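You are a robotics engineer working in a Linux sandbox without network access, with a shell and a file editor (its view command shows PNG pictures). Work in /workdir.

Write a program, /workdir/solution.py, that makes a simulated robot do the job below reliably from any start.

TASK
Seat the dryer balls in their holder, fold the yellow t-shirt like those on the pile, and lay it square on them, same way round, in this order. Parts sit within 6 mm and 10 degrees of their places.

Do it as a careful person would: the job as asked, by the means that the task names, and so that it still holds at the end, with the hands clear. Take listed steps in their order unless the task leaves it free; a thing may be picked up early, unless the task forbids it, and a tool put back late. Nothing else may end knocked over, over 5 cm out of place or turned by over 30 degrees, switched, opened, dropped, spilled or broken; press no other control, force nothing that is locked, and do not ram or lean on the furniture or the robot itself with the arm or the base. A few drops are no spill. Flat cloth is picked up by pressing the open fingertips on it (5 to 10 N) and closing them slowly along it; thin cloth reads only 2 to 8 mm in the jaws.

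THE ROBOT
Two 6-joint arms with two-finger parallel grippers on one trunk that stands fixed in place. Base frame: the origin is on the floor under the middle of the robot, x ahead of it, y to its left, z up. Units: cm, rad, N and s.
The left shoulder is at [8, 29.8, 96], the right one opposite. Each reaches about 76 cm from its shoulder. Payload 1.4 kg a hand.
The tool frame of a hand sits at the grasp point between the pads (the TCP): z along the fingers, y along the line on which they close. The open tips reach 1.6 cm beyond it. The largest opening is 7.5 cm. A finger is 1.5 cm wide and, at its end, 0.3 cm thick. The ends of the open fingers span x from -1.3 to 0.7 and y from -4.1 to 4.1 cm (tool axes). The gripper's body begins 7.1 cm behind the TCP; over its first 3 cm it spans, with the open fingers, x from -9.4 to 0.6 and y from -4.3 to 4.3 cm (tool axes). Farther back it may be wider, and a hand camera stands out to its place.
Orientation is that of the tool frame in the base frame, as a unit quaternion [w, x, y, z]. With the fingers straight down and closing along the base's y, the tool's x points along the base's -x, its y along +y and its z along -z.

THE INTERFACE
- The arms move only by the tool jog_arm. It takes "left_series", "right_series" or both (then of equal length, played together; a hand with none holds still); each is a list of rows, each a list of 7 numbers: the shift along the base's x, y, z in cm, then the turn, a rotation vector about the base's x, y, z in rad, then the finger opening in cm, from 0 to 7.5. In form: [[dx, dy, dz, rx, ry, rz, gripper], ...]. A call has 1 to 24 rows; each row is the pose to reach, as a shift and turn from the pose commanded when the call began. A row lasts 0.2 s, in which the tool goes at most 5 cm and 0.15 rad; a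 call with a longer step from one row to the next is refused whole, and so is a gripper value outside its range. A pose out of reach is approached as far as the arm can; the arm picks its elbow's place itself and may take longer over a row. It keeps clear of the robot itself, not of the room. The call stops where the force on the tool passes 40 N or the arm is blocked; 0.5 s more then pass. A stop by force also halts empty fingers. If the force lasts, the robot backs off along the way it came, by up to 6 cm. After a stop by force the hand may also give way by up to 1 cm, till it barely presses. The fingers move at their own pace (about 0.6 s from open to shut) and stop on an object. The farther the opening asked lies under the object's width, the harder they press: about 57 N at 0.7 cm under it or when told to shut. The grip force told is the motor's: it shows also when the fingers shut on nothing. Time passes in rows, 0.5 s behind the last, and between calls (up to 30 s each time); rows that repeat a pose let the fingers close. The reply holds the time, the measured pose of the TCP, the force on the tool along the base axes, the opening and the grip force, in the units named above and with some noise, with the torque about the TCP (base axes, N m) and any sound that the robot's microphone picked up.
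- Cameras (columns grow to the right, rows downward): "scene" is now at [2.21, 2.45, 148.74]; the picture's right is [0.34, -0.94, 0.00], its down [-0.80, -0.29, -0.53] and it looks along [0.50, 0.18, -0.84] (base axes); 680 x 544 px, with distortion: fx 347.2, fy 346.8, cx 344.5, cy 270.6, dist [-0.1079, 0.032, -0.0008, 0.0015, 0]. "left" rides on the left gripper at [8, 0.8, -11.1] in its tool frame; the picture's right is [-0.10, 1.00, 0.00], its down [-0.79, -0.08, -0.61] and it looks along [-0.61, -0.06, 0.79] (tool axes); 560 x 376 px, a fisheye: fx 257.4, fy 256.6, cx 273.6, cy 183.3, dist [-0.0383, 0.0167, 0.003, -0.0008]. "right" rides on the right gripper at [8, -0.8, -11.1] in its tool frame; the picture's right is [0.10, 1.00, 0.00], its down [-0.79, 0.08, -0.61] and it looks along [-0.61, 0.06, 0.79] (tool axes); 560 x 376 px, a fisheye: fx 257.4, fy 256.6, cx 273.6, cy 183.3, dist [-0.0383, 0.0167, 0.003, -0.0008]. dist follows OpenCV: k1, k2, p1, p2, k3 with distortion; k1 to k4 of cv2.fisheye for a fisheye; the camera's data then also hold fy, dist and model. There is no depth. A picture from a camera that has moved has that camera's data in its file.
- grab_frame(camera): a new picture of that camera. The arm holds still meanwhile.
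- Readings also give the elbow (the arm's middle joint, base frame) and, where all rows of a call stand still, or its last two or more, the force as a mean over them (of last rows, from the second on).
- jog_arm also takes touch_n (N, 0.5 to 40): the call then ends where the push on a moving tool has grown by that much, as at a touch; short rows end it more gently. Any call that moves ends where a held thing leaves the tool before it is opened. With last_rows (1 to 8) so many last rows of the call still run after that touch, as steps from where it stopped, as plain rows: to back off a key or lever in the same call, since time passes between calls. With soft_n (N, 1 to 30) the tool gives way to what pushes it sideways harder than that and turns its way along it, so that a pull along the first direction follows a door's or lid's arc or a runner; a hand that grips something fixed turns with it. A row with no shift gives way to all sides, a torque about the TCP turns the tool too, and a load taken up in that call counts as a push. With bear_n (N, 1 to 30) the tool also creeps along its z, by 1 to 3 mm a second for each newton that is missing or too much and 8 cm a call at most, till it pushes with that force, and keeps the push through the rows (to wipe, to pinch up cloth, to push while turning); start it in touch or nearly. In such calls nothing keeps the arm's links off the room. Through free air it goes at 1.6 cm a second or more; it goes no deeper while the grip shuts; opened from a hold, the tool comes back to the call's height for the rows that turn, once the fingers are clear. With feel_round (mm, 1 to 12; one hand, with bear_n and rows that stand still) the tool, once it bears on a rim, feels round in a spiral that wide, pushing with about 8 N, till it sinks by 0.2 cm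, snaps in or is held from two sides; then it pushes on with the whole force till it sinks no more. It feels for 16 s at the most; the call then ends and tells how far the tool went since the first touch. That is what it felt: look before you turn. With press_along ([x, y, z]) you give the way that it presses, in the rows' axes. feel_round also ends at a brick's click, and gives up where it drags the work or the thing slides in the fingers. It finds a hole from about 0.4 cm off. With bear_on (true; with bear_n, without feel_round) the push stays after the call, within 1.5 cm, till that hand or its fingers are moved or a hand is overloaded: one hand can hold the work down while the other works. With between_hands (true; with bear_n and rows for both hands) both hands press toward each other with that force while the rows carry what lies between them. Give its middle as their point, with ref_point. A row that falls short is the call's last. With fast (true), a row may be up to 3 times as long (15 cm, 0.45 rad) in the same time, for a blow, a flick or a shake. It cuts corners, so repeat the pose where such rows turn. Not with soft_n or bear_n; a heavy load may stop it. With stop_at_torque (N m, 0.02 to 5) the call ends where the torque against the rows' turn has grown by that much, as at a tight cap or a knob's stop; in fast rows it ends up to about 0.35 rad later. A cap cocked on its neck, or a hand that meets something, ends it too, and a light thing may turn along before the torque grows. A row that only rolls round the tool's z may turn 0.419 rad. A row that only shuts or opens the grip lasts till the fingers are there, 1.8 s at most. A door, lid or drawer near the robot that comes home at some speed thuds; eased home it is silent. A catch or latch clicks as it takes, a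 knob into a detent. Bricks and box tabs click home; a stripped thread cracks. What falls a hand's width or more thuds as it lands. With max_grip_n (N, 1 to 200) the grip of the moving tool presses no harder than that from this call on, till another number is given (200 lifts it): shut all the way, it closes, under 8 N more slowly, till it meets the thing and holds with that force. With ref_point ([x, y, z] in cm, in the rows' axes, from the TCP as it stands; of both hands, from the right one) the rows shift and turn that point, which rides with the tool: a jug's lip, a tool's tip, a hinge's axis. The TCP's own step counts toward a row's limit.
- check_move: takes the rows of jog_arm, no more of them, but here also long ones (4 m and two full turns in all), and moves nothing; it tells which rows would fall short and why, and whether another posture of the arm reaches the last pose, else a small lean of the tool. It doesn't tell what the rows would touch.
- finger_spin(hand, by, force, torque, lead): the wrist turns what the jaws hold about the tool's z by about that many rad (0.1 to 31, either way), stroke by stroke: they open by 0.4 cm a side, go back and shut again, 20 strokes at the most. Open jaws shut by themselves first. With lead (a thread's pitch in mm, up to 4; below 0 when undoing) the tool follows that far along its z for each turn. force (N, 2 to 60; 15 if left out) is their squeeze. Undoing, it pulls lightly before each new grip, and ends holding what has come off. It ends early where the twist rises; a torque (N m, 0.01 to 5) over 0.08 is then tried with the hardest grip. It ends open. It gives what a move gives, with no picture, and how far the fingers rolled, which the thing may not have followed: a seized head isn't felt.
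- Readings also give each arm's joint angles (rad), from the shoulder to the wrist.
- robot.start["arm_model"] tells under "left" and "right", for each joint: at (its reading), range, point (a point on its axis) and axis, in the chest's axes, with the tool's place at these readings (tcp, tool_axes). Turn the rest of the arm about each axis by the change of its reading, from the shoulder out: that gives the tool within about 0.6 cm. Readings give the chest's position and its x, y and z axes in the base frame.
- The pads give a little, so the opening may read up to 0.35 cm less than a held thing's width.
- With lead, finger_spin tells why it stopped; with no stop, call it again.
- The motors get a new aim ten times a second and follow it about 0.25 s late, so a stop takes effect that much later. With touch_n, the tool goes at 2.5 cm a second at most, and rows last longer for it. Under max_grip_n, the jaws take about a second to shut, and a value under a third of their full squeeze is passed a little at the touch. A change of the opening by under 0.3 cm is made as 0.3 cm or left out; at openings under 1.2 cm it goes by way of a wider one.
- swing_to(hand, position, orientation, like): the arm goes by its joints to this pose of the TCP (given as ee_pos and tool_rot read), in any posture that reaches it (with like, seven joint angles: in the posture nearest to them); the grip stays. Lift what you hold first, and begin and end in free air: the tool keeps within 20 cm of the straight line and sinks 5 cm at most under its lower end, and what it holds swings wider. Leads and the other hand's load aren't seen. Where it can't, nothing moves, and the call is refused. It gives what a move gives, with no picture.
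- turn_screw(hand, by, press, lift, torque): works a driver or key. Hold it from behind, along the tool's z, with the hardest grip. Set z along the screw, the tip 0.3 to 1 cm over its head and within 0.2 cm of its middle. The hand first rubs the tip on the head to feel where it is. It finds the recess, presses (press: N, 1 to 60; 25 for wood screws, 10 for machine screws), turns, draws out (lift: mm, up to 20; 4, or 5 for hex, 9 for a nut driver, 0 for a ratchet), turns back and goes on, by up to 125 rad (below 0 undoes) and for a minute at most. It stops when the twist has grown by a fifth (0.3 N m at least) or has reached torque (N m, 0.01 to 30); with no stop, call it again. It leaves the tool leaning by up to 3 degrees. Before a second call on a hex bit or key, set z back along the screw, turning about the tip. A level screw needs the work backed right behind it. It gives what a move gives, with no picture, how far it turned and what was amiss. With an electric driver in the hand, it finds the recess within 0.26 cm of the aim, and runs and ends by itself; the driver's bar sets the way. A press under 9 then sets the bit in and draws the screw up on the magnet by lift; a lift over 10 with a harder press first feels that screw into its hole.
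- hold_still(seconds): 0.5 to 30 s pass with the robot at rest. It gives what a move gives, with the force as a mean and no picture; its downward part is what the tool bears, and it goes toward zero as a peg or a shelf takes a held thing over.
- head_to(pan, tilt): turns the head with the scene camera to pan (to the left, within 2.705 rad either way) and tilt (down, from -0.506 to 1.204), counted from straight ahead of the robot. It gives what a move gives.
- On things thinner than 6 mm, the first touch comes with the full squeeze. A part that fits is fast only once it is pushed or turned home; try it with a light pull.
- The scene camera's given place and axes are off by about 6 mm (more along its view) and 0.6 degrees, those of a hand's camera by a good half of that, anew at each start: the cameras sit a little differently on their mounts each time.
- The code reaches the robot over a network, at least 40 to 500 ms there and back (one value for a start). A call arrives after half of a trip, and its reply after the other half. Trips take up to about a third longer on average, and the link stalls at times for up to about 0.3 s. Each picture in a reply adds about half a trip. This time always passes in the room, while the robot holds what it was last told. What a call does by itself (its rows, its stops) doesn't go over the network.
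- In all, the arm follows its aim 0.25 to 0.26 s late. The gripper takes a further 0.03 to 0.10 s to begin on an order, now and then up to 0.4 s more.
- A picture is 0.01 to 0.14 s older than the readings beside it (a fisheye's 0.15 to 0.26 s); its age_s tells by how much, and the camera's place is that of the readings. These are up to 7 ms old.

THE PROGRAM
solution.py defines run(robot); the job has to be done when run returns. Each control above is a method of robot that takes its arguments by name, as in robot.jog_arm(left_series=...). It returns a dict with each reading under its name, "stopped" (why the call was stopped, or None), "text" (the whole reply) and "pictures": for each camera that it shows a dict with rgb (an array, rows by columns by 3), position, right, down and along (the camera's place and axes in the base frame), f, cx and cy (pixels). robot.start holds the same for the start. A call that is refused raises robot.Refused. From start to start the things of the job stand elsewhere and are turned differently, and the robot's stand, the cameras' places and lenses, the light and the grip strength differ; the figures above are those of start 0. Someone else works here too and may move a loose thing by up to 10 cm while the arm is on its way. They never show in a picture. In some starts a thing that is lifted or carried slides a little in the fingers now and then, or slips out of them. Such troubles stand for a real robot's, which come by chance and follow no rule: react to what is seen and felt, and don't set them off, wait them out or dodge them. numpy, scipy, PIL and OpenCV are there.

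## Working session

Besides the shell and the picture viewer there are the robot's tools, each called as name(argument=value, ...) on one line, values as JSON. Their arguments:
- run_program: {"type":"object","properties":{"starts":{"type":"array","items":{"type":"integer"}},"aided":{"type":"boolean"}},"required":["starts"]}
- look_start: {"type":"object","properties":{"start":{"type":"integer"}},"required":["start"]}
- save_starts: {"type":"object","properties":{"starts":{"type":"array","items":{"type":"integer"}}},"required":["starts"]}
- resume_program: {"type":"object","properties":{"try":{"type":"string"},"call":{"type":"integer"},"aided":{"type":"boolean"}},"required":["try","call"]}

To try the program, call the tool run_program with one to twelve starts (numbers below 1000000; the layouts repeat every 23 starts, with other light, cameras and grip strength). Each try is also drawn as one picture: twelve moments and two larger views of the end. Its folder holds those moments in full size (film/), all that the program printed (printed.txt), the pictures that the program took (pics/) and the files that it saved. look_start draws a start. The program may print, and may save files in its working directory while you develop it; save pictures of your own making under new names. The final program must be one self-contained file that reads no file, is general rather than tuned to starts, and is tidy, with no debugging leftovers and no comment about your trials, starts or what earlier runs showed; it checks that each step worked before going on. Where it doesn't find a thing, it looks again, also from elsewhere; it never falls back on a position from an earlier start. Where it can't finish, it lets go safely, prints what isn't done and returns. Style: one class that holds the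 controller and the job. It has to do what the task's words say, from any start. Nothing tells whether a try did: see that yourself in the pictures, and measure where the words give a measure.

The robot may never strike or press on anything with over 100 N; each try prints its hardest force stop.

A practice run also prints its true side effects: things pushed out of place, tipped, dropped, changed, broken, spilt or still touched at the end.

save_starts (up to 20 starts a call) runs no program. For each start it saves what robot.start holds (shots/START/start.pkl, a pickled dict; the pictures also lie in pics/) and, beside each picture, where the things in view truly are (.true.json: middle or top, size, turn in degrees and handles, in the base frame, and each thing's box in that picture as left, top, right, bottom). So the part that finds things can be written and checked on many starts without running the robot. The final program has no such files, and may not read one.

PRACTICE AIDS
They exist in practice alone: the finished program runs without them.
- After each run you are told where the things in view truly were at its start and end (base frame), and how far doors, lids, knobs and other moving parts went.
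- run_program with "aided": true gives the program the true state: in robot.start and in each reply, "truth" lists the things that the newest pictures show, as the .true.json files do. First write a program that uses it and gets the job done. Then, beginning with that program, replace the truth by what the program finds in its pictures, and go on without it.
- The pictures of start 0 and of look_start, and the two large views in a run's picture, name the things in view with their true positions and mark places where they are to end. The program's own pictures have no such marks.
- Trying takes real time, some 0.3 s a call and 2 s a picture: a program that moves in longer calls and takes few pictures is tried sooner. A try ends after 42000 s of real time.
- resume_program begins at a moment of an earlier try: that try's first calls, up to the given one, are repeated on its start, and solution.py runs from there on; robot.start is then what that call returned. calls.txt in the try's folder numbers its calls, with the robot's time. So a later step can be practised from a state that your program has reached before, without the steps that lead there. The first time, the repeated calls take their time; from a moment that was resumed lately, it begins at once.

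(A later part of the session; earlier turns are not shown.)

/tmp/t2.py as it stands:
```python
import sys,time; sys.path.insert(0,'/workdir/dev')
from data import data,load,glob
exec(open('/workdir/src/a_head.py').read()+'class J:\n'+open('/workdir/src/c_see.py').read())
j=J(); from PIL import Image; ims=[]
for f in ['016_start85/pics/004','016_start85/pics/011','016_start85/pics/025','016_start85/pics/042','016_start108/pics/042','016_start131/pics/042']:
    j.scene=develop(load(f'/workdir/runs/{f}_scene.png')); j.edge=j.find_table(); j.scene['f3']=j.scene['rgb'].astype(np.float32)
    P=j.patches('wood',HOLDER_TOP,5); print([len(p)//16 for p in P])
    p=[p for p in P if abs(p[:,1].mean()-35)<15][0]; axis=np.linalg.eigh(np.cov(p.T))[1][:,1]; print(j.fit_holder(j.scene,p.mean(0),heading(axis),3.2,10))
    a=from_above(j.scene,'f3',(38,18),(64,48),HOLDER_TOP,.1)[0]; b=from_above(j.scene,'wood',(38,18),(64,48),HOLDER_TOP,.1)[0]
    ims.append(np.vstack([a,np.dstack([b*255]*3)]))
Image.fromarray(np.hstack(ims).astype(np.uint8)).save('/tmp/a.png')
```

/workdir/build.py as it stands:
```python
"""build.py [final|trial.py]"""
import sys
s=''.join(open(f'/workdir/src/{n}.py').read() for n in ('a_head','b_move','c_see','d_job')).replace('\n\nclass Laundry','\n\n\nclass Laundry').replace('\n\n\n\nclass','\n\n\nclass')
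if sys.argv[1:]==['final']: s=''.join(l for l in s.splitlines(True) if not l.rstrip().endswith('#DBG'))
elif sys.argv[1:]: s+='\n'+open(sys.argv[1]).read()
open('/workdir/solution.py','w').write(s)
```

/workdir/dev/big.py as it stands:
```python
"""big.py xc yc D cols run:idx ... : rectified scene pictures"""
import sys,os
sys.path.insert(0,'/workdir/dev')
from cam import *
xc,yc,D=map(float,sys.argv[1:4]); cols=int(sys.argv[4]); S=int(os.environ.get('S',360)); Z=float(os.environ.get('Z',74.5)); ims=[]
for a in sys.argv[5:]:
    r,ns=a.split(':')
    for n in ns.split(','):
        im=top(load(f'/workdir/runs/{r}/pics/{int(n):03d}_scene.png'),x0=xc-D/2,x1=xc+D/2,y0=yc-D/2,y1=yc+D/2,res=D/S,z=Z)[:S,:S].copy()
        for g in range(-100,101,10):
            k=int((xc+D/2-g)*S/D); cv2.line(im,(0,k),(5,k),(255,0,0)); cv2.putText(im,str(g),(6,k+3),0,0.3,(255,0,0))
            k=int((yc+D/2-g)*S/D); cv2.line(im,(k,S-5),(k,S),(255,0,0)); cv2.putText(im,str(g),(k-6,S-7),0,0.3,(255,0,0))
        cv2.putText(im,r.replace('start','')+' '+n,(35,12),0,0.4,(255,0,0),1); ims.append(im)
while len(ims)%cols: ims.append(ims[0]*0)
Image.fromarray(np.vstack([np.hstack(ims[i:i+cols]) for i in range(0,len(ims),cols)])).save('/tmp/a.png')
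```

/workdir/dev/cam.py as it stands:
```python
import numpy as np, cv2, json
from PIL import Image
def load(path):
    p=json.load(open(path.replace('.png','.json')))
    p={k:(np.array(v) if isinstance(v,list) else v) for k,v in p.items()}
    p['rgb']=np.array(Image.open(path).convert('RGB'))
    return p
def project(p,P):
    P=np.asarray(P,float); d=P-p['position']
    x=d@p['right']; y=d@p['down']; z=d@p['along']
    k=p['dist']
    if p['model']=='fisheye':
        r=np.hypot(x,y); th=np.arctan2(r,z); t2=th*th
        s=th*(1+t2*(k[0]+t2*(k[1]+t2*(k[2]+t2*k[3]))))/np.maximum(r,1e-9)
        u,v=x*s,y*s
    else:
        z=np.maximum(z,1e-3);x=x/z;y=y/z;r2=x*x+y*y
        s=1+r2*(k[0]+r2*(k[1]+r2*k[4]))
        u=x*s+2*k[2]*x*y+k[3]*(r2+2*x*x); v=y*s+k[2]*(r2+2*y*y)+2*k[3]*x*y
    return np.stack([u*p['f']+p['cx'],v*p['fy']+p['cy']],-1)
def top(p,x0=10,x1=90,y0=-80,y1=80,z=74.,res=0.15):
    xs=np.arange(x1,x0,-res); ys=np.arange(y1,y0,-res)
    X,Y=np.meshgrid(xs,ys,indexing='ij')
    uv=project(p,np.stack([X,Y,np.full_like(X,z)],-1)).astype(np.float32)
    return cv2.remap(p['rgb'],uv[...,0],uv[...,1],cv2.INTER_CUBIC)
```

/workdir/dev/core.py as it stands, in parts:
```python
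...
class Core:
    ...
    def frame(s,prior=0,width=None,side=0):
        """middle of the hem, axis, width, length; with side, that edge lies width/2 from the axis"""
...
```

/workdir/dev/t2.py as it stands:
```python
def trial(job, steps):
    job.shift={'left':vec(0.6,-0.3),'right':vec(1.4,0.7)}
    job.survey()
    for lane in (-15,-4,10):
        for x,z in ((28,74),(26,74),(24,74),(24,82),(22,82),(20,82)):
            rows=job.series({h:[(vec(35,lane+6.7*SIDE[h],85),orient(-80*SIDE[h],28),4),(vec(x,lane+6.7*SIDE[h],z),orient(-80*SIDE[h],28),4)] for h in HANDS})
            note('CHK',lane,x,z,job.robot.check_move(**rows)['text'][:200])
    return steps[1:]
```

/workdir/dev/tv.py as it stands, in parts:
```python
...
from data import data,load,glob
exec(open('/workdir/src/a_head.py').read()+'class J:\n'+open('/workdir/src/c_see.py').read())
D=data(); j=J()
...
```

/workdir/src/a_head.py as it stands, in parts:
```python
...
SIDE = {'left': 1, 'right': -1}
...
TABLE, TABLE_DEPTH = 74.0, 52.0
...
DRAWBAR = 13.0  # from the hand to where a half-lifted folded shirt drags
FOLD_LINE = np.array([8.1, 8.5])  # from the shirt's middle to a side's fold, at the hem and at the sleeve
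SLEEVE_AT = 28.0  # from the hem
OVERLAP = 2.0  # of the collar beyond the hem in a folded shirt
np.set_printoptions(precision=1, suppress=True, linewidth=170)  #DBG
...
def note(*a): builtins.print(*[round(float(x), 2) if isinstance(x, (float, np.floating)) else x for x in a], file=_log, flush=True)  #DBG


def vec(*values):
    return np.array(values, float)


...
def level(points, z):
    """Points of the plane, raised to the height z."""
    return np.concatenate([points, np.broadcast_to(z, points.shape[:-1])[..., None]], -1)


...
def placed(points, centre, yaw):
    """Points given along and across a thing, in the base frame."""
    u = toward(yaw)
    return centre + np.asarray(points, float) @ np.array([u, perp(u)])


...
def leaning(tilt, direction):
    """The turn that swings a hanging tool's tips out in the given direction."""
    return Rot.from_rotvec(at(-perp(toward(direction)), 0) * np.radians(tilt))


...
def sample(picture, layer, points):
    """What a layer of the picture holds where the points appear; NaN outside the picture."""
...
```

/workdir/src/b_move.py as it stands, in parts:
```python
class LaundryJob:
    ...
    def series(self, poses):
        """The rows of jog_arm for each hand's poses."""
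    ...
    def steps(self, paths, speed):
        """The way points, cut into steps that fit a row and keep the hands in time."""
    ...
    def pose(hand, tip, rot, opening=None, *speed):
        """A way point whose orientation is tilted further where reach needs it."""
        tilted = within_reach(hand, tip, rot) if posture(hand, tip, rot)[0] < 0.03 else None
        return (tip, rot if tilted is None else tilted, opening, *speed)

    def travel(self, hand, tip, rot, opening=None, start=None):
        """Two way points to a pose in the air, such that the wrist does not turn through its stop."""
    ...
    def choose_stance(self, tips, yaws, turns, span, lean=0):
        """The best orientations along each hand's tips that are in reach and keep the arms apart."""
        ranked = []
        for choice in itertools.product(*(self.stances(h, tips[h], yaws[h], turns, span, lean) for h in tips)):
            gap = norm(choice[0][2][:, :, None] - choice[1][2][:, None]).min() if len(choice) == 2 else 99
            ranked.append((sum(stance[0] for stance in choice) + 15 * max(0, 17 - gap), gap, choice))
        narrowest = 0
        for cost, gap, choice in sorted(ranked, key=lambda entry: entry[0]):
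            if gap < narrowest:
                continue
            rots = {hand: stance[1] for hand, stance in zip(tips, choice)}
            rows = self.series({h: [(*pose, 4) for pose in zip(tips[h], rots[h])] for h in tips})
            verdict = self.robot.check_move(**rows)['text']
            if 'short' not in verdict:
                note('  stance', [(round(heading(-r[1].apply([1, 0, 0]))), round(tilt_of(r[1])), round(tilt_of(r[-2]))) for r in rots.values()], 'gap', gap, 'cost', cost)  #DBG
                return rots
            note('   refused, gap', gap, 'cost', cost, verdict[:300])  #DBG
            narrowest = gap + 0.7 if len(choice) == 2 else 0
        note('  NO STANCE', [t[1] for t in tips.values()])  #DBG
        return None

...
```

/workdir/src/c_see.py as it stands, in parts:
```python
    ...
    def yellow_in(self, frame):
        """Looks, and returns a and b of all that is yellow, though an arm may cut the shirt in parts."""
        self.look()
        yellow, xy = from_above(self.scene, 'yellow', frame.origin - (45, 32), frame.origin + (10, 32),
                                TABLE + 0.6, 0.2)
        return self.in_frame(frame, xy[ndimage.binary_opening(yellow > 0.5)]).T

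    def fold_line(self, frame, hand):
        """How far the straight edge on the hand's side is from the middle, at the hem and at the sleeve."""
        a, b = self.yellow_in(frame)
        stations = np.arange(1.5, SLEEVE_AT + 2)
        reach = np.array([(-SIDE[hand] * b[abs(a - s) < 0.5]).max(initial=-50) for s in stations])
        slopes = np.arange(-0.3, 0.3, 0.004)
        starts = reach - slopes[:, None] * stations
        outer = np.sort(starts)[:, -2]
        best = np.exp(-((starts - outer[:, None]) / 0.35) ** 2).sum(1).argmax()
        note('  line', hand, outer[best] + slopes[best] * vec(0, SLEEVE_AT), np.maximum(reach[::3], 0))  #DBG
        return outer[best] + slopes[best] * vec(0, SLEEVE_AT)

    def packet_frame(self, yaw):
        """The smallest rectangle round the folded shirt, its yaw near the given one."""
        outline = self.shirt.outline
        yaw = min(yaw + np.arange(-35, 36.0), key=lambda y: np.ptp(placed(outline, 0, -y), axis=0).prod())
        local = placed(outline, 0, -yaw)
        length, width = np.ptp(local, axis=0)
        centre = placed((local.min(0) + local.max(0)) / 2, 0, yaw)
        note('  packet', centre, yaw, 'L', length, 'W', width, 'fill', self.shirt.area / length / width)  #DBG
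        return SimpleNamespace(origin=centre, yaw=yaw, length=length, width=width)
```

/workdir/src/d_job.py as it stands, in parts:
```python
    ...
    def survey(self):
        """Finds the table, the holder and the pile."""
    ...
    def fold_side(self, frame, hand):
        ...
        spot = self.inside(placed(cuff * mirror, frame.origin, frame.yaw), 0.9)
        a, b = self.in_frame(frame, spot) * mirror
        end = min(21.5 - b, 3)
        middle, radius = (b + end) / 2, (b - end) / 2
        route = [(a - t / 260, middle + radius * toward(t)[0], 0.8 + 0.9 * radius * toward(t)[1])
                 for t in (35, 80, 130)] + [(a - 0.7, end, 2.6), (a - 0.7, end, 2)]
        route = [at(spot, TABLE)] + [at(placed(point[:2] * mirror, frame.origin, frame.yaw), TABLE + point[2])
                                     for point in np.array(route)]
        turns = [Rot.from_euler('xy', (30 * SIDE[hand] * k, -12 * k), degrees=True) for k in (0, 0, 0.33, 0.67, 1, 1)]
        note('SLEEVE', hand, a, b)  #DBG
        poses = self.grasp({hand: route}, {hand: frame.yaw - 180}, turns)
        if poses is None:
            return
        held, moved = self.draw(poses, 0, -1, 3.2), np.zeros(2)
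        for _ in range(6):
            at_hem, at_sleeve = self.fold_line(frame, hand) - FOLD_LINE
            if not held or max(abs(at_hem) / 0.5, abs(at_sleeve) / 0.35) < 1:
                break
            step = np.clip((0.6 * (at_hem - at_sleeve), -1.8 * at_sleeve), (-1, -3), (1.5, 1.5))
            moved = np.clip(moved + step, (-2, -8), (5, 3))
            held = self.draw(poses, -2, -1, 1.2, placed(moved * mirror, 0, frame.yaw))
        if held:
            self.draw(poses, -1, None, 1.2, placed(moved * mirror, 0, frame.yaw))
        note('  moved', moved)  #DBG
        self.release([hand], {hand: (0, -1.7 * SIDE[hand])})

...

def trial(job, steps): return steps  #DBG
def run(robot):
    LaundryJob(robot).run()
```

```bash
cd /workdir && cat runs/028_start85/log.txt | cut -c1-260; cat dev/sheet.py; cat dev/log.sh
```

```text
SURVEY 136.1 12 edge 26.2 holder [50.  31.9] 57.31 0.4 pile [ 45.8 -48.7] -25.5 0.91
CHK -15 28 74 every row is in reach
CHK -15 26 74 every row is in reach
CHK -15 24 74 every row is in reach
CHK -15 24 82 every row is in reach
CHK -15 22 82 every row is in reach
CHK -15 20 82 every row is in reach
CHK -4 28 74 every row is in reach
CHK -4 26 74 every row is in reach
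CHK -4 24 74 every row is in reach
CHK -4 24 82 every row is in reach
CHK -4 22 82 every row is in reach
CHK -4 20 82 every row is in reach
CHK 10 28 74 every row is in reach
CHK 10 26 74 every row is in reach
CHK 10 24 74 every row is in reach
CHK 10 24 82 every row is in reach
CHK 10 22 82 every row is in reach
CHK 10 20 82 every row is in reach
LANE -4.0 gap 2.56 hem 64.7
LOOK 136.1 25 area 1093 []
  frame [66.1 -3.2] 183.0 W 27.71 L 37.15 fill 1.0
  neck [37.1  0.5]
SLEEVE left 27.65 20.2
  stance [(4, 0, 29)] gap 99 cost 0.0
  shift left [ 0.6 -0.3] + [0.5 0.2] n 219 cost 0.3
  touch left [38.  14.9 74.1] target [37.8 14.9 73.4] goal [38.3 15.1] [-0.1, 0.7, 5.1]
  closed left 147.0 [38.3 14.5 74.1] [-0.4, 0.1, 5.5] 0.3
  drawn True 149.9 [(array([40.2, -3.9, 76.6]), 0.28, [-1.8, 0.5, 0.7])]
  line left [11.3  8.9] [11.3 10.7 10.3  0.   0.   0.   0.   8.5  8.9  8.7]
  drawn True 151.1 [(array([38.9, -4.8, 76.5]), 0.28, [0.8, -0.1, -1.0])]
  line left [9.2 8.6] [9.1 8.9 8.7 0.  0.  0.  0.  3.1 8.5 8.5]
  drawn True 152.2 [(array([38.3, -4.9, 76.3]), 0.28, [0.8, -0.7, -0.1])]
  line left [8.2 8.3] [8.1 7.9 7.7 7.7 0.  0.  0.  0.  8.1 8.3]
  drawn True 153.3 [(array([38.2, -4.9, 76. ]), 0.28, [-1.3, 2.6, 0.9])]
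  moved [ 2.1 -0.9]
LOOK 158.6 276 area 851 []
  edges [(2, 8.2, 13.9), (6, 8.2, 13.8), (10, 8.1, 13.8), (18, 8.2, 14.0), (26, 8.5, 20.4), (31, 8.6, 17.9)] slid [-0.  0.] -0.11
SLEEVE right 28.26 20.07
  stance [(4, 0, 32)] gap 99 cost 0.0
  shift right [1.4 0.7] + [ 0.  -0.9] n 206 cost 0.21
  touch right [ 40.7 -24.4  74.2] target [ 40.6 -24.3  73.4] goal [ 40.6 -25.2] [-1.2, -0.3, 6.1]
  closed right 167.0 [ 40.7 -25.   74.1] [-0.4, 0.8, 6.3] 0.26
  drawn True 169.8 [(array([40.1, -6.6, 76.5]), 0.24, [-3.1, -2.1, -0.3])]
  line right [14.7  7.7] [13.7 13.6  0.   0.   0.   0.   5.   5.6  6.   6.8]
  drawn True 171.2 [(array([38.5, -8. , 76.1]), 0.24, [2.7, 2.6, -0.7])]
  line right [14.2  8.9] [13.7 11.6  0.   0.   0.   0.   6.2  7.   7.8  8.6]
  drawn True 172.6 [(array([37.1, -7.6, 76.2]), 0.24, [1.5, 1.2, 0.0])]
  line right [11.5  8.5] [11.2 11.   0.   0.   0.   0.   4.4  6.4  7.   7.8]
  drawn True 173.8 [(array([35.7, -7.7, 76.2]), 0.24, [1.9, 3.3, -1.5])]
  line right [10.4  7.9] [ 9.9 10.   0.   0.   0.   0.   0.   6.2  7.   7.8]
  drawn True 174.9 [(array([35.1, -8.5, 76.2]), 0.24, [1.0, 1.8, -0.2])]
  line right [10.2  9.1] [10.1  9.8  0.   0.   0.   0.   0.   7.2  8.   9. ]
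  drawn True 176.0 [(array([35.3, -7.5, 76.6]), 0.24, [0.3, -0.6, 0.4])]
  line right [10.3  8.5] [10.2 10.   0.   0.   0.   0.   0.   6.8  7.2  8.4]
  drawn True 177.0 [(array([35.4, -7.6, 76.6]), 0.24, [1.8, 1.6, -1.2])]
  drawn True 177.9 [(array([35.3, -7.6, 76. ]), 0.24, [0.5, 1.3, 0.0])]
  moved [5.  0.7]
LOOK 183.5 584 area 656 []
  edges [(2, 8.2, 10.2), (6, 8.3, 10.0), (10, 8.2, 9.7), (18, 8.2, 9.8), (26, 8.2, 10.5), (31, 8.2, 10.8)] slid [0.4 0. ] 0.21
  packet [48.2 -5.6] 184.0 L 38.51 W 19.15 fill 0.89
HALF 38.51 pull 4.72 {'left': array([35.8, -7.4]), 'right': array([35.3,  6.1])}
   refused, gap 17.3 cost 4.2 right hand would fall short: row 1, 2, 3, 4, 5 (row 1: the arm would meet the robot's body; short by 27.2 cm and 1.623 rad; another posture of the arm reaches the last pose)
   refused, gap 18.96 cost 9.8 right hand would fall short: row 1, 2, 3, 4, 5, 6, 7, 8, 9, 10 (row 1: the arm would meet the robot's body; short by 28.5 cm and 1.71 rad; another posture of the arm reaches the last pose)
   refused, gap 20.38 cost 14.7 right hand would fall short: row 1, 2, 3, 4, 5, 6, 7, 8, 9, 10 (row 1: the arm would meet the robot's body; short by 29.3 cm and 1.763 rad; another posture of the arm reaches the last pose)
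   refused, gap 22.07 cost 20.3 right hand would fall short: row 1, 2, 3, 4, 5, 6, 7, 8, 9, 10 (row 1: the arm would meet the robot's body; short by 29.3 cm and 1.763 rad; another posture of the arm reaches the last pose)
   refused, gap 23.49 cost 25.2 right hand would fall short: row 1, 2, 3, 4, 5, 6, 7, 8, 9, 10 (row 1: the arm would meet the robot's body; short by 29.3 cm and 1.763 rad; another posture of the arm reaches the last pose)
  NO STANCE [array([32.1,  0.4, 74. ]), array([ 34. , -12.6,  74. ])]
LOOK 183.5 602 area 648 []
  packet [48.  -5.5] 4.0 L 38.11 W 18.96 fill 0.9
  packet [48.  -5.5] 184.0 L 38.11 W 18.96 fill 0.9
HALF 38.11 pull 4.28 {'left': array([35.6, -7.3]), 'right': array([34.9,  6.4])}
   refused, gap 17.51 cost 4.2 right hand would fall short: row 1, 2, 3, 4, 5 (row 1: the arm would meet the robot's body; short by 26.9 cm and 1.606 rad; another posture of the arm reaches the last pose)
   refused, gap 19.18 cost 9.8 right hand would fall short: row 1, 2, 3, 4, 5, 6, 7, 8, 9, 10 (row 1: the arm would meet the robot's body; short by 28.3 cm and 1.71 rad; another posture of the arm reaches the last pose)
   refused, gap 20.59 cost 14.7 right hand would fall short: row 1, 2, 3, 4, 5, 6, 7, 8, 9, 10 (row 1: the arm would meet the robot's body; short by 29.1 cm and 1.745 rad; another posture of the arm reaches the last pose)
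   refused, gap 22.28 cost 20.3 right hand would fall short: row 1, 2, 3, 4, 5, 6, 7, 8, 9, 10 (row 1: the arm would meet the robot's body; short by 29.1 cm and 1.745 rad; another posture of the arm reaches the last pose)
   refused, gap 23.71 cost 25.2 right hand would fall short: row 1, 2, 3, 4, 5, 6, 7, 8, 9, 10 (row 1: the arm would meet the robot's body; short by 29.1 cm and 1.745 rad; another posture of the arm reaches the last pose)
  NO STANCE [array([31.9,  0.4, 74. ]), array([ 34. , -12.8,  74. ])]
LOOK 183.5 621 area 649 []
  packet [48.  -5.5] 4.0 L 38.11 W 18.97 fill 0.9
  packet [48.  -5.5] 184.0 L 38.11 W 18.97 fill 0.9
HALF 38.11 pull 4.27 {'left': array([35.6, -7.3]), 'right': array([34.9,  6.4])}
   refused, gap 17.51 cost 4.2 right hand would fall short: row 1, 2, 3, 4, 5 (row 1: the arm would meet the robot's body; short by 26.9 cm and 1.606 rad; another posture of the arm reaches the last pose)
   refused, gap 19.18 cost 9.8 right hand would fall short: row 1, 2, 3, 4, 5, 6, 7, 8, 9, 10 (row 1: the arm would meet the robot's body; short by 28.3 cm and 1.71 rad; another posture of the arm reaches the last pose)
   refused, gap 20.59 cost 14.7 right hand would fall short: row 1, 2, 3, 4, 5, 6, 7, 8, 9, 10 (row 1: the arm would meet the robot's body; short by 29.1 cm and 1.745 rad; another posture of the arm reaches the last pose)
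   refused, gap 22.28 cost 20.3 right hand would fall short: row 1, 2, 3, 4, 5, 6, 7, 8, 9, 10 (row 1: the arm would meet the robot's body; short by 29.1 cm and 1.745 rad; another posture of the arm reaches the last pose)
   refused, gap 23.71 cost 25.2 right hand would fall short: row 1, 2, 3, 4, 5, 6, 7, 8, 9, 10 (row 1: the arm would meet the robot's body; short by 29.1 cm and 1.745 rad; another posture of the arm reaches the last pose)
  NO STANCE [array([31.9,  0.4, 74. ]), array([ 34. , -12.8,  74. ])]
LOOK 183.5 635 area 648 []
  packet [48.  -5.5] 4.0 L 38.11 W 18.95 fill 0.9
  packet [48.  -5.5] 184.0 L 38.11 W 18.95 fill 0.9
HALF 38.11 pull 4.28 {'left': array([35.6, -7.3]), 'right': array([34.9,  6.4])}
   refused, gap 17.51 cost 4.2 right hand would fall short: row 1, 2, 3, 4, 5 (row 1: the arm would meet the robot's body; short by 26.9 cm and 1.606 rad; another posture of the arm reaches the last pose)
   refused, gap 19.18 cost 9.8 right hand would fall short: row 1, 2, 3, 4, 5, 6, 7, 8, 9, 10 (row 1: the arm would meet the robot's body; short by 28.3 cm and 1.71 rad; another posture of the arm reaches the last pose)
   refused, gap 20.59 cost 14.7 right hand would fall short: row 1, 2, 3, 4, 5, 6, 7, 8, 9, 10 (row 1: the arm would meet the robot's body; short by 29.1 cm and 1.745 rad; another posture of the arm reaches the last pose)
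   refused, gap 22.28 cost 20.3 right hand would fall short: row 1, 2, 3, 4, 5, 6, 7, 8, 9, 10 (row 1: the arm would meet the robot's body; short by 29.1 cm and 1.745 rad; another posture of the arm reaches the last pose)
   refused, gap 23.71 cost 25.2 right hand would fall short: row 1, 2, 3, 4, 5, 6, 7, 8, 9, 10 (row 1: the arm would meet the robot's body; short by 29.1 cm and 1.745 rad; another posture of the arm reaches the last pose)
  NO STANCE [array([31.9,  0.4, 74. ]), array([ 34. , -12.8,  74. ])]
LOOK 183.5 649 area 649 []
  packet [48.  -5.5] 4.0 L 38.11 W 18.98 fill 0.9
  packet [48.  -5.5] 184.0 L 38.11 W 18.98 fill 0.9
HALF 38.11 pull 4.27 {'left': array([35.6, -7.5]), 'right': array([34.9,  6.4])}
   refused, gap 17.71 cost 4.2 right hand would fall short: row 1, 2, 3, 4, 5 (row 1: the arm would meet the robot's body; short by 26.9 cm and 1.606 rad; another posture of the arm reaches the last pose)
   refused, gap 19.38 cost 9.8 right hand would fall short: row 1, 2, 3, 4, 5, 6, 7, 8, 9, 10 (row 1: the arm would meet the robot's body; short by 28.3 cm and 1.71 rad; another posture of the arm reaches the last pose)
   refused, gap 20.79 cost 14.7 right hand would fall short: row 1, 2, 3, 4, 5, 6, 7, 8, 9, 10 (row 1: the arm would meet the robot's body; short by 29.1 cm and 1.745 rad; another posture of the arm reaches the last pose)
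   refused, gap 22.48 cost 20.3 right hand would fall short: row 1, 2, 3, 4, 5, 6, 7, 8, 9, 10 (row 1: the arm would meet the robot's body; short by 29.1 cm and 1.745 rad; another posture of the arm reaches the last pose)
   refused, gap 23.91 cost 25.2 right hand would fall short: row 1, 2, 3, 4, 5, 6, 7, 8, 9, 10 (row 1: the arm would meet the robot's body; short by 29.1 cm and 1.745 rad; another posture of the arm reaches the last pose)
  NO STANCE [array([31.9,  0.6, 74. ]), array([ 34. , -12.8,  74. ])]
LOOK 183.5 662 area 647 []
  packet [48.  -5.5] 4.0 L 38.11 W 18.92 fill 0.9
FAILED the t-shirt does not fold in half
"""sheet.py xc yc D cols run[:first] ... : all scene pictures of these runs"""
import sys,glob,os,subprocess
args=[]
for a in sys.argv[5:]:
    r,*f=a.split(':'); r=os.path.basename(glob.glob(f'/workdir/runs/{r}*')[0]) if '_' not in r else r
    ns=[int(os.path.basename(p)[:3]) for p in sorted(glob.glob(f'/workdir/runs/{r}/pics/*_scene.png'))]
    if f: ns=eval('ns['+f[0].replace('..',':')+']')
    if ns: args.append(r+':'+','.join(map(str,ns)))
subprocess.run(['python3','/workdir/dev/big.py']+sys.argv[1:5]+args)
#!/bin/bash
# log.sh run pattern
for d in /workdir/runs/$1*; do echo "== $(basename $d)"; sed 's/np.float64//g; s/array//g; s/  */ /g' $d/log.txt | grep -E "$2" | cut -c1-${W:-170}; done
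```

```bash
cd /workdir && python3 dev/shadow.py; cat dev/big.py; ls runs/028_start85/pics | head -60
```

```text
[  3.    0.  149.2]
[ 0.  0. -1.] [ 0.2  0.5 -0.8]
roll -25 pitch 45
   -16 unreach                          ! .....................############  unreach                          ! ....................############# 
    -4 .........................########  ......................###########  .........................########  ......................########### 
    10 ....................#############  ..............................###! ...................##############  unreach                          !
roll -15 pitch 40
   -16 unreach                          ! ......................###########  unreach                          ! ....................############# 
    -4 ......................###########  ....................#############  .....................############  ...................############## 
    10 .....................############  ..........................#######  ...................##############  .........................######## 
roll -15 pitch 46
   -16 unreach                          ! .........................########  unreach                          ! ........................######### 
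    -4 ........................#########  .......................##########  .......................##########  ......................########### 
    10 ........................#########  ............................#####  ......................###########  ...........................###### 
roll 0 pitch 36
   -16 ......................###########  ......................###########  ......................###########  ....................############# 
    -4 ....................#############  ....................#############  ..................###############  ..................############### 
    10 .....................############  ......................###########  ..................###############  ...................############## 
roll 0 pitch 43
   -16 .........................########  .........................########  .........................########  .......................########## 
    -4 .......................##########  .........................########  ......................###########  .......................########## 
    10 ..........................#######  .........................########  ........................#########  .......................########## 
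"""big.py xc yc D cols run:idx ... : rectified scene pictures"""
import sys,os
sys.path.insert(0,'/workdir/dev')
from cam import *
xc,yc,D=map(float,sys.argv[1:4]); cols=int(sys.argv[4]); S=int(os.environ.get('S',360)); Z=float(os.environ.get('Z',74.5)); ims=[]
for a in sys.argv[5:]:
    r,ns=a.split(':')
    for n in ns.split(','):
        im=top(load(f'/workdir/runs/{r}/pics/{int(n):03d}_scene.png'),x0=xc-D/2,x1=xc+D/2,y0=yc-D/2,y1=yc+D/2,res=D/S,z=Z)[:S,:S].copy()
        for g in range(-100,101,10):
            k=int((xc+D/2-g)*S/D); cv2.line(im,(0,k),(5,k),(255,0,0)); cv2.putText(im,str(g),(6,k+3),0,0.3,(255,0,0))
            k=int((yc+D/2-g)*S/D); cv2.line(im,(k,S-5),(k,S),(255,0,0)); cv2.putText(im,str(g),(k-6,S-7),0,0.3,(255,0,0))
        cv2.putText(im,r.replace('start','')+' '+n,(35,12),0,0.4,(255,0,0),1); ims.append(im)
while len(ims)%cols: ims.append(ims[0]*0)
Image.fromarray(np.vstack([np.hstack(ims[i:i+cols]) for i in range(0,len(ims),cols)])).save('/tmp/a.png')
079_scene.json
079_scene.png
081_scene.json
081_scene.png
100_scene.json
100_scene.png
104_left.json
104_left.png
108_scene.json
108_scene.png
110_scene.json
110_scene.png
112_scene.json
112_scene.png
116_scene.json
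116_scene.png
120_right.json
120_right.png
124_scene.json
124_scene.png
126_scene.json
126_scene.png
128_scene.json
128_scene.png
130_scene.json
130_scene.png
132_scene.json
132_scene.png
134_scene.json
134_scene.png
139_scene.json
139_scene.png
145_scene.json
145_scene.png
151_scene.json
151_scene.png
157_scene.json
157_scene.png
163_scene.json
163_scene.png
169_scene.json
169_scene.png
```

```bash
cd /workdir && S=330 python3 dev/big.py 48 -4 56 4 028_start85:100,108,110,112,116,124,126,128,130,132,134,139
```

```text
(no output)
```

View /tmp/a.png

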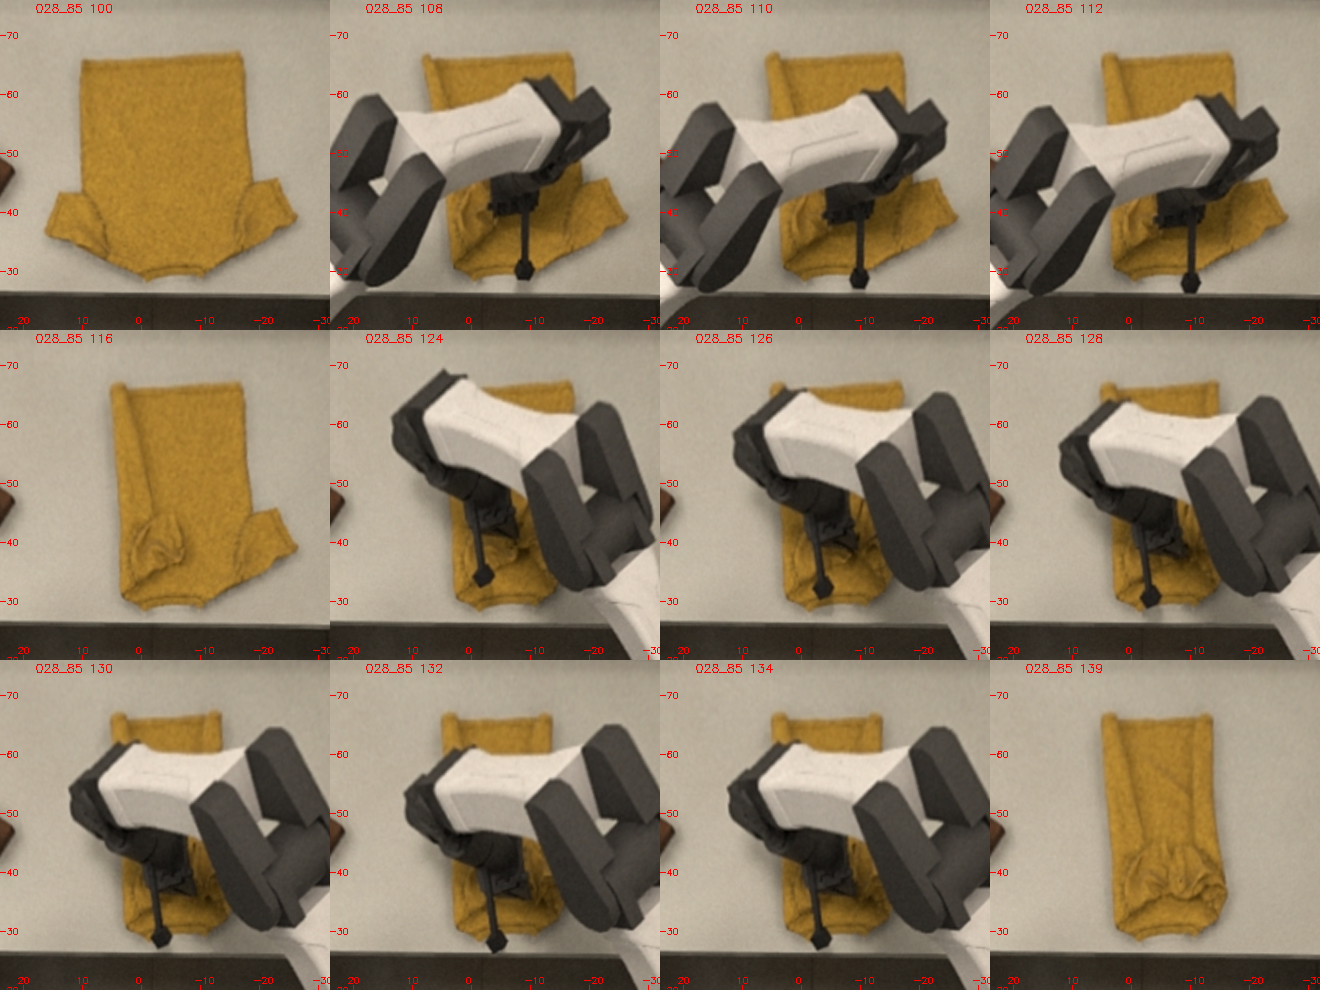

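```bash
cd /workdir && python3 - <<'E'
import re
def sub(f,a,b):
    s=open(f).read(); assert s.count(a)==1,(f,a,s.count(a)); open(f,'w').write(s.replace(a,b))
s=open('src/c_see.py').read()
i=s.index('    def fold_line'); j=s.index('    def packet_frame')
s=s[:i]+'''    def fold_line(self, frame, hand):
        """How far the edge on the hand's side is from the middle: at the hem, and where the arm begins to hide it."""
        a, b = self.yellow_in(frame)
        stations = np.arange(1.5, 25)
        reach = np.array([(-SIDE[hand] * b[abs(a - s) < 0.5]).max(initial=0) for s in stations])
        beside = placed(np.c_[stations, -SIDE[hand] * (reach + 1)], frame.origin, frame.yaw)
        clear = (sample(self.scene, 'colour', level(beside, TABLE))[:, 2] > -0.55) & (reach > 4.5)
        clear[1:] &= np.diff(reach) > -1.2
        seen = reach[:np.argmin(np.r_[clear, False])]
        note('  line', hand, len(seen), reach[::2], clear[::2] * 1)  #DBG
        return vec(seen[:3].mean(), np.median(seen[-4:])) if len(seen) > 10 else None

'''+s[j:]
open('src/c_see.py','w').write(s)
sub('src/a_head.py',"""FOLD_LINE = np.array([8.1, 8.5])  # from the shirt's middle to a side's fold, at the hem and at the sleeve
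SLEEVE_AT = 28.0  # from the hem
""","""FOLD_LINE = np.array([8.1, 8.3])  # from the shirt's middle to a side's fold, at the hem and at the chest
""")
sub('src/d_job.py',"""        turns = [Rot.from_euler('xy', (30 * SIDE[hand] * k, -12 * k), degrees=True) for k in (0, 0, 0.33, 0.67, 1, 1)]
""","""        turns = [leaning(14 * k, 0) for k in (0, 0, 0.33, 0.67, 1, 1)]
""")
sub('src/d_job.py',"{hand: frame.yaw - 180}, turns)","{hand: frame.yaw - 180}, turns, span=15, lean=28)")
sub('src/d_job.py',"""            at_hem, at_sleeve = self.fold_line(frame, hand) - FOLD_LINE
            if not held or max(abs(at_hem) / 0.5, abs(at_sleeve) / 0.35) < 1:
                break
            step = np.clip((0.6 * (at_hem - at_sleeve), -1.8 * at_sleeve), (-1, -3), (1.5, 1.5))
""","""            line = self.fold_line(frame, hand) if held else None
            if line is None or (abs(line - FOLD_LINE) < (0.5, 0.35)).all():
                break
            at_hem, at_chest = line - FOLD_LINE
            step = np.clip((0.6 * (at_hem - at_chest), -1.5 * at_chest), (-1, -3), (1.5, 1.5))
""")
sub('src/b_move.py',"""            rows = self.series({h: [(*pose, 4) for pose in zip(tips[h], rots[h])] for h in tips})
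""","""            ways = {h: [*self.travel(h, tips[h][0], rots[h][0]), *zip(tips[h][1:], rots[h][1:])] for h in tips}
            rows = self.series({h: [(*pose[:2], 4) for pose in way] for h, way in ways.items()})
""")
open('dev/t2.py','w').write('''def trial(job, steps):
    job.shift={'left':vec(0.6,-0.3),'right':vec(1.4,0.7)}
    job.survey()
    return steps[1:]
''')
E
python3 build.py && python3 dev/mock2.py 0 2 8 9 10 12 16 2>&1 | cut -c1-170
```

```text
== 0
   LANE 9.0 gap -4.3 hem 69.0
  hang_by_hem   stance [(-75, 10, 32), (30, 36, 48)] gap 25.3 cost 231.4
  fold_in_half HALF 38.1 pull 10.8 {'left': array([35.3, -6.7]), 'right': array([36.3,  4.5])}
  drag_onto_pile   tow bend 9.1 ok True len 59.8 max x 76.3 r 71.0
Done.
247.9 cpu 5
== 2
   LANE -11.0 gap 1.3 hem 69.0
  hang_by_hem   stance [(-75, 28, 52), (75, 28, 40)] gap 29.5 cost 54.8
  fold_in_half HALF 38.1 pull 11.6 {'left': array([35.3, -6.7]), 'right': array([36.3,  4.5])}
  drag_onto_pile   tow bend 2.0 ok False len 62.3 max x 76.5 r 75.3
Done.
251.3 cpu 5
== 8
   LANE -19.0 gap 1.6 hem 64.9
  fold_in_half HALF 38.1 pull 9.2 {'left': array([35.4, -6.5]), 'right': array([36.3,  4.4])}
  drag_onto_pile   tow bend 15.6 ok True len 46.5 max x 55.4 r 54.8
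Done.
245.3 cpu 5
== 9
   LANE -10.0 gap -0.7 hem 69.7
  hang_by_hem   stance [(-15, 36, 51), (15, 28, 37)] gap 27.2 cost 188.4
  fold_in_half PUSH right [ 52.8 -11.5  74. ] 4.2 18.0
  drag_onto_pile   tow bend 7.9 ok True len 27.8 max x 58.7 r 52.9
Done.
235.3 cpu 5
== 10
   LANE 11.0 gap 2.2 hem 63.0
  fold_in_half HALF 38.1 pull 6.0 {'left': array([35.3, -6.7]), 'right': array([36.3,  4.5])}
  drag_onto_pile   tow bend 12.0 ok True len 42.7 max x 57.7 r 55.0
Done.
240.3 cpu 5
== 12
   LANE -13.0 gap -7.1 hem 65.5
  hang_by_hem   stance [(-75, 28, 50), (75, 10, 26)] gap 25.8 cost 98.2
  LOW hang_by_hem left 0.4
  LOW hang_by_hem left 0.4
  LOW hang_by_hem left 0.4
  LOW hang_by_hem left 0.6
  fold_in_half HALF 38.1 pull 9.2 {'left': array([35.4, -6.5]), 'right': array([36.3,  4.4])}
  fold_in_half   stance [(-110, 20, 40), (65, 36, 36)] gap 14.8 cost 89.3
  drag_onto_pile   tow bend 7.2 ok True len 18.6 max x 48.0 r 42.5
Done.
242.8 cpu 5
== 16
   LANE -4.0 gap 2.8 hem 65.1
  fold_in_half HALF 38.1 pull 4.3 {'left': array([35.4, -6.5]), 'right': array([36.3,  4.4])}
  drag_onto_pile   tow bend 16.2 ok True len 58.9 max x 64.9 r 60.2
Done.
245.3 cpu 6
```

```bash
cd /workdir && python3 build.py dev/t2.py
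```

```text
(no output)
```

resume_program(try="015_start85", call=55)

```text
start 85: the program ran to its end; ended at 253 s after 83 calls; force stops 0; side effects: none; picture: runs/029_start85/film.png
truly, at the start (base frame, cm): ball holder middle [49.9, 32.3, 75.0], turned 148.0 degrees; dryer ball middle [36.7, 14.5, 76.3], turned 28.0 degrees; dryer ball middle [55.5, 12.7, 76.3], turned 153.0 degrees; dryer ball middle [40.9, -21.6, 76.3], turned 107.0 degrees; yellow t-shirt middle [42.9, -7.6, 76.4], its own corners (two of the hem, then the upper outer ends) [[41.5, -5.2, 74.2], [37.8, -0.2, 74.3], [40.0, 0.4, 74.4], [47.9, -12.8, 74.1]], the middle of its top edge [45.1, 4.2, 74.2], 26% lying open
truly, at the end (base frame, cm): ball holder middle [49.9, 32.3, 75.0], turned 148.0 degrees; dryer ball middle [53.2, 37.7, 76.9], turned 112.0 degrees; dryer ball middle [49.7, 32.0, 77.1], turned -132.0 degrees; dryer ball middle [46.3, 26.8, 76.9], turned -125.0 degrees; yellow t-shirt middle [48.5, -45.0, 78.0], its own corners (two of the hem, then the upper outer ends) [[59.6, -44.4, 75.1], [50.8, -52.0, 78.2], [44.7, -50.5, 78.2], [46.4, -39.9, 77.4]], the middle of its top edge [59.1, -44.3, 77.5], 34% lying open; folded red t-shirt middle [46.6, -50.4, 77.0], turned -113.0 degrees; folded teal t-shirt middle [47.4, -50.7, 75.0], turned -117.0 degrees
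Done.
```

```bash
cd /workdir; W=220 dev/log.sh 029 '.'; ls runs/029_start85/pics/*scene.png | wc -l; S=330 python3 dev/sheet.py 48 -4 56 4 029_start85:2..18
```

```text
== 029_start85
SURVEY 136.0 15 edge 26.2 holder [50. 31.9] 57.31 0.4 pile [ 45.8 -48.7] -24.75 0.91
LANE -4.0 gap 2.56 hem 64.7
LOOK 136.0 17 area 1093 []
 frame [66.1 -3.2] 183.0 W 27.71 L 37.15 fill 1.0
 neck [37.1 0.3]
SLEEVE left 27.71 20.11
 stance [(4, 28, 42)] gap 99 cost 0.0
 shift left [ 0.6 -0.3] + [0.7 0.1] n 122 cost 0.24
 touch left [39. 14.3 74.6] target [37.8 14.9 73.4] goal [38.5 15. ] [-1.4, 1.2, 6.9]
 closed left 145.6 [38.1 14.8 74.6] [-0.5, -1.3, 5.6] 0.22
 drawn True 148.4 [(([40.3, -3.4, 76.4]), 0.22, [-1.0, 1.4, 1.6])]
 line left 16 [12.3 12.3 12. 11.7 11.4 11.2 10.9 10.6 0. 0. 0. 0. ] [1 1 1 1 1 1 1 1 0 0 0 0]
 drawn True 149.9 [(([39.5, -6.6, 76.6]), 0.22, [-0.6, 1.0, 0.6])]
 line left 16 [10.3 10. 9.7 9.5 9.2 8.9 8.8 8.6 6.7 0. 0. 0. ] [1 1 1 1 1 1 1 1 0 0 0 0]
 drawn True 151.0 [(([38.6, -7.2, 76.6]), 0.22, [0.9, 1.1, 0.5])]
 line left 18 [8.7 8.5 8.2 8.3 8. 7.9 7.8 7.6 7.7 0. 0. 0. ] [1 1 1 1 1 1 1 1 1 0 0 0]
 drawn True 152.2 [(([37.9, -6.3, 76.4]), 0.22, [2.0, -1.0, -0.3])]
 line left 19 [8.1 8. 7.7 7.7 7.8 7.5 7.7 7.6 7.7 7. 0. 0. ] [1 1 1 1 1 1 1 1 1 1 0 0]
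 drawn True 153.3 [(([37.5, -5.4, 76.4]), 0.22, [0.6, -2.2, -0.7])]
 line left 20 [7.7 7.8 7.6 7.7 7.4 7.5 7.7 7.6 7.7 7.4 0. 0. ] [1 1 1 1 1 1 1 1 1 1 0 0]
 drawn True 154.5 [(([36.9, -4.3, 76.4]), 0.22, [0.7, -0.5, -0.3])]
 line left 21 [7.5 7.5 7.6 7.3 7.4 7.5 7.7 7.6 7.7 7.4 7.1 0. ] [1 1 1 1 1 1 1 1 1 1 1 0]
 drawn True 155.8 [(([36.6, -3. , 76.3]), 0.22, [-0.5, -1.9, -1.4])]
 drawn True 156.7 [(([36.8, -3.1, 76.3]), 0.22, [-0.5, -0.2, 0.7])]
 moved [3.6 1. ]
LOOK 161.9 484 area 839 []
 edges [(2, 7.6, 13.8), (6, 7.5, 13.9), (10, 7.4, 13.7), (18, 7.6, 14.1), (26, 8.0, 20.9), (31, 8.0, 17.7)] slid [0. 0.1] -0.77
SLEEVE right 27.91 20.43
 stance [(3, 28, 42)] gap 99 cost 0.0
 shift right [1.4 0.7] + [ 0.2 -1. ] n 114 cost 0.26
 touch right [ 41.8 -24.1 75.4] target [ 40.6 -24.3 74.2] goal [ 40.8 -25.3] [-1.8, 0.0, 7.9]
 closed right 170.5 [ 40.6 -25. 75.3] [-1.3, 0.1, 7.5] 0.0
LOOK 175.6 765 area 846 []
 edges [(2, 7.8, 13.8), (6, 7.6, 13.9), (10, 7.8, 13.9), (18, 7.6, 14.5), (26, 7.5, 22.5), (31, 7.3, 18.5)] slid [-0. 0.] -0.04
SLEEVE right 26.77 21.5
 stance [(3, 28, 42)] gap 99 cost 0.0
 shift right [1.4 0.7] + [ 0.7 -1. ] n 108 cost 0.22
 touch right [ 42.8 -25.1 75.4] target [ 41.8 -25.3 74.2] goal [ 42.5 -26.3] [-1.9, -0.2, 6.9]
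 closed right 184.1 [ 42.4 -26. 75.4] [-1.2, 0.3, 6.4] 0.0
LOOK 189.3 890 area 842 []
 edges [(2, 7.5, 14.2), (6, 7.7, 14.2), (10, 7.8, 14.3), (18, 7.6, 15.0), (26, 6.9, 22.8), (31, 6.6, 18.3)] slid [ 0. -0.4] 2.1
SLEEVE right 26.41 22.0
 stance [(5, 28, 42)] gap 99 cost 0.0
 shift right [1.4 0.7] + [ 0.5 -1.1] n 122 cost 0.24
 touch right [ 44. -26.2 75.4] target [ 43. -26.3 74.2] goal [ 43.5 -27.4] [-1.5, -0.9, 6.3]
 closed right 197.9 [ 43.4 -27. 75.4] [-1.6, 0.6, 7.7] 0.0
LOOK 203.1 996 area 844 []
 edges [(2, 7.7, 14.2), (6, 7.7, 14.2), (10, 7.8, 14.3), (18, 7.6, 14.8), (26, 7.3, 22.4), (31, 6.9, 18.8)] slid [-0.1 -0.3] 4.04
 packet [ 49.9 -12.2] 192.0 L 39.01 W 29.85 fill 0.72
HALF 39.01 pull 8.19 {'left': ([37., -8.]), 'right': ([33.3, 6.6])}
 stance [(-80, 28, 42), (80, 28, 31)] gap 18.18 cost 4.2
 shift left [ 0.6 -0.3] + [-1. -0.4] n 107 cost 0.19
 touch left [32. -8.7 74.8] target [31.8 -8.3 74.2] goal [30.8 -8.7] [-0.4, -0.1, 1.8]
 shift right no edge
 touch right [ 39.5 -20.9 75.1] target [ 39.2 -20.9 74.2] goal [ 39.2 -20.9] [-2.4, -1.6, 8.8]
 closed left 213.7 [31.1 -9.1 74.7] [0.2, 1.7, 4.6] 0.22
 closed right 213.7 [ 39.7 -20.8 75.1] [-0.8, -0.2, 6.2] 0.28
 drawn True 215.1 [(([ 25. , -10.1, 81.6]), 0.22, [0.7, -1.1, 0.1]), (([ 33.3, -22. , 81.6]), 0.28, [2.3, -0.1, -0.7])]
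 hem 1.45 [-13.5 7.7]
 drawn True 219.0 [(([56.6, -1.1, 76.6]), 0.22, [-3.2, 1.9, 1.7]), (([ 58.1, -14.7, 76.5]), 0.28, [-0.5, 0.3, -0.2])]
LOOK 225.9 1210 area 371 []
 packet [50.4 -9.5] 10.0 L 18.28 W 23.99 fill 0.85
SURVEY 225.9 1212 edge 26.2 holder [49.2 31.3] 55.48 0.38 pile [ 45.7 -48.7] -25.5 0.92
 packet [50.1 -9.5] 10.0 L 18.05 W 23.96 fill 0.85
 tow bend 13.61 ok True len 50.35 max x 63.04 r 58.02
DRAG [ 46.8 -19.6] [ 37.1 -55. ] turn -35.5
 stance [(-18, 0, 0)] gap 99 cost 0.0
 shift right [1.4 0.7] + [ 0.4 -0.9] n 183 cost 0.21
 touch right [ 48.2 -18.8 74.5] target [ 48.2 -18.9 73.4] goal [ 48.6 -19.8] [0.3, -0.5, 4.9]
 closed right 235.3 [ 48.8 -19.1 74.4] [0.8, 0.7, 6.3] 0.4
 drawn True 243.3 [(([ 47.7, -48.5, 91.4]), 0.38, [2.6, -1.0, 0.9])]
 drawn True 244.7 [(([ 44.9, -50.6, 88. ]), 0.38, [-1.4, 2.0, 0.4])]
 drawn True 246.0 [(([ 42.5, -52.4, 83.5]), 0.38, [3.3, -0.4, -0.5])]
 drawn True 247.2 [(([ 40.5, -53.8, 80.5]), 0.38, [3.2, -1.0, -0.7])]
 watch [-0.2 5.3] 8.0 0.6 back [0.8 0.6]
 drawn True 248.5 [(([ 38.9, -55. , 79.2]), 0.38, [0.8, 0.1, -0.4])]
LOOK 252.8 1655 area 378 []
 packet [ 46.8 -45.1] -13.5 L 18.45 W 26.28 fill 0.78
RESULT [-0.6 3.7] 12.0 18.45 26.28
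21
```

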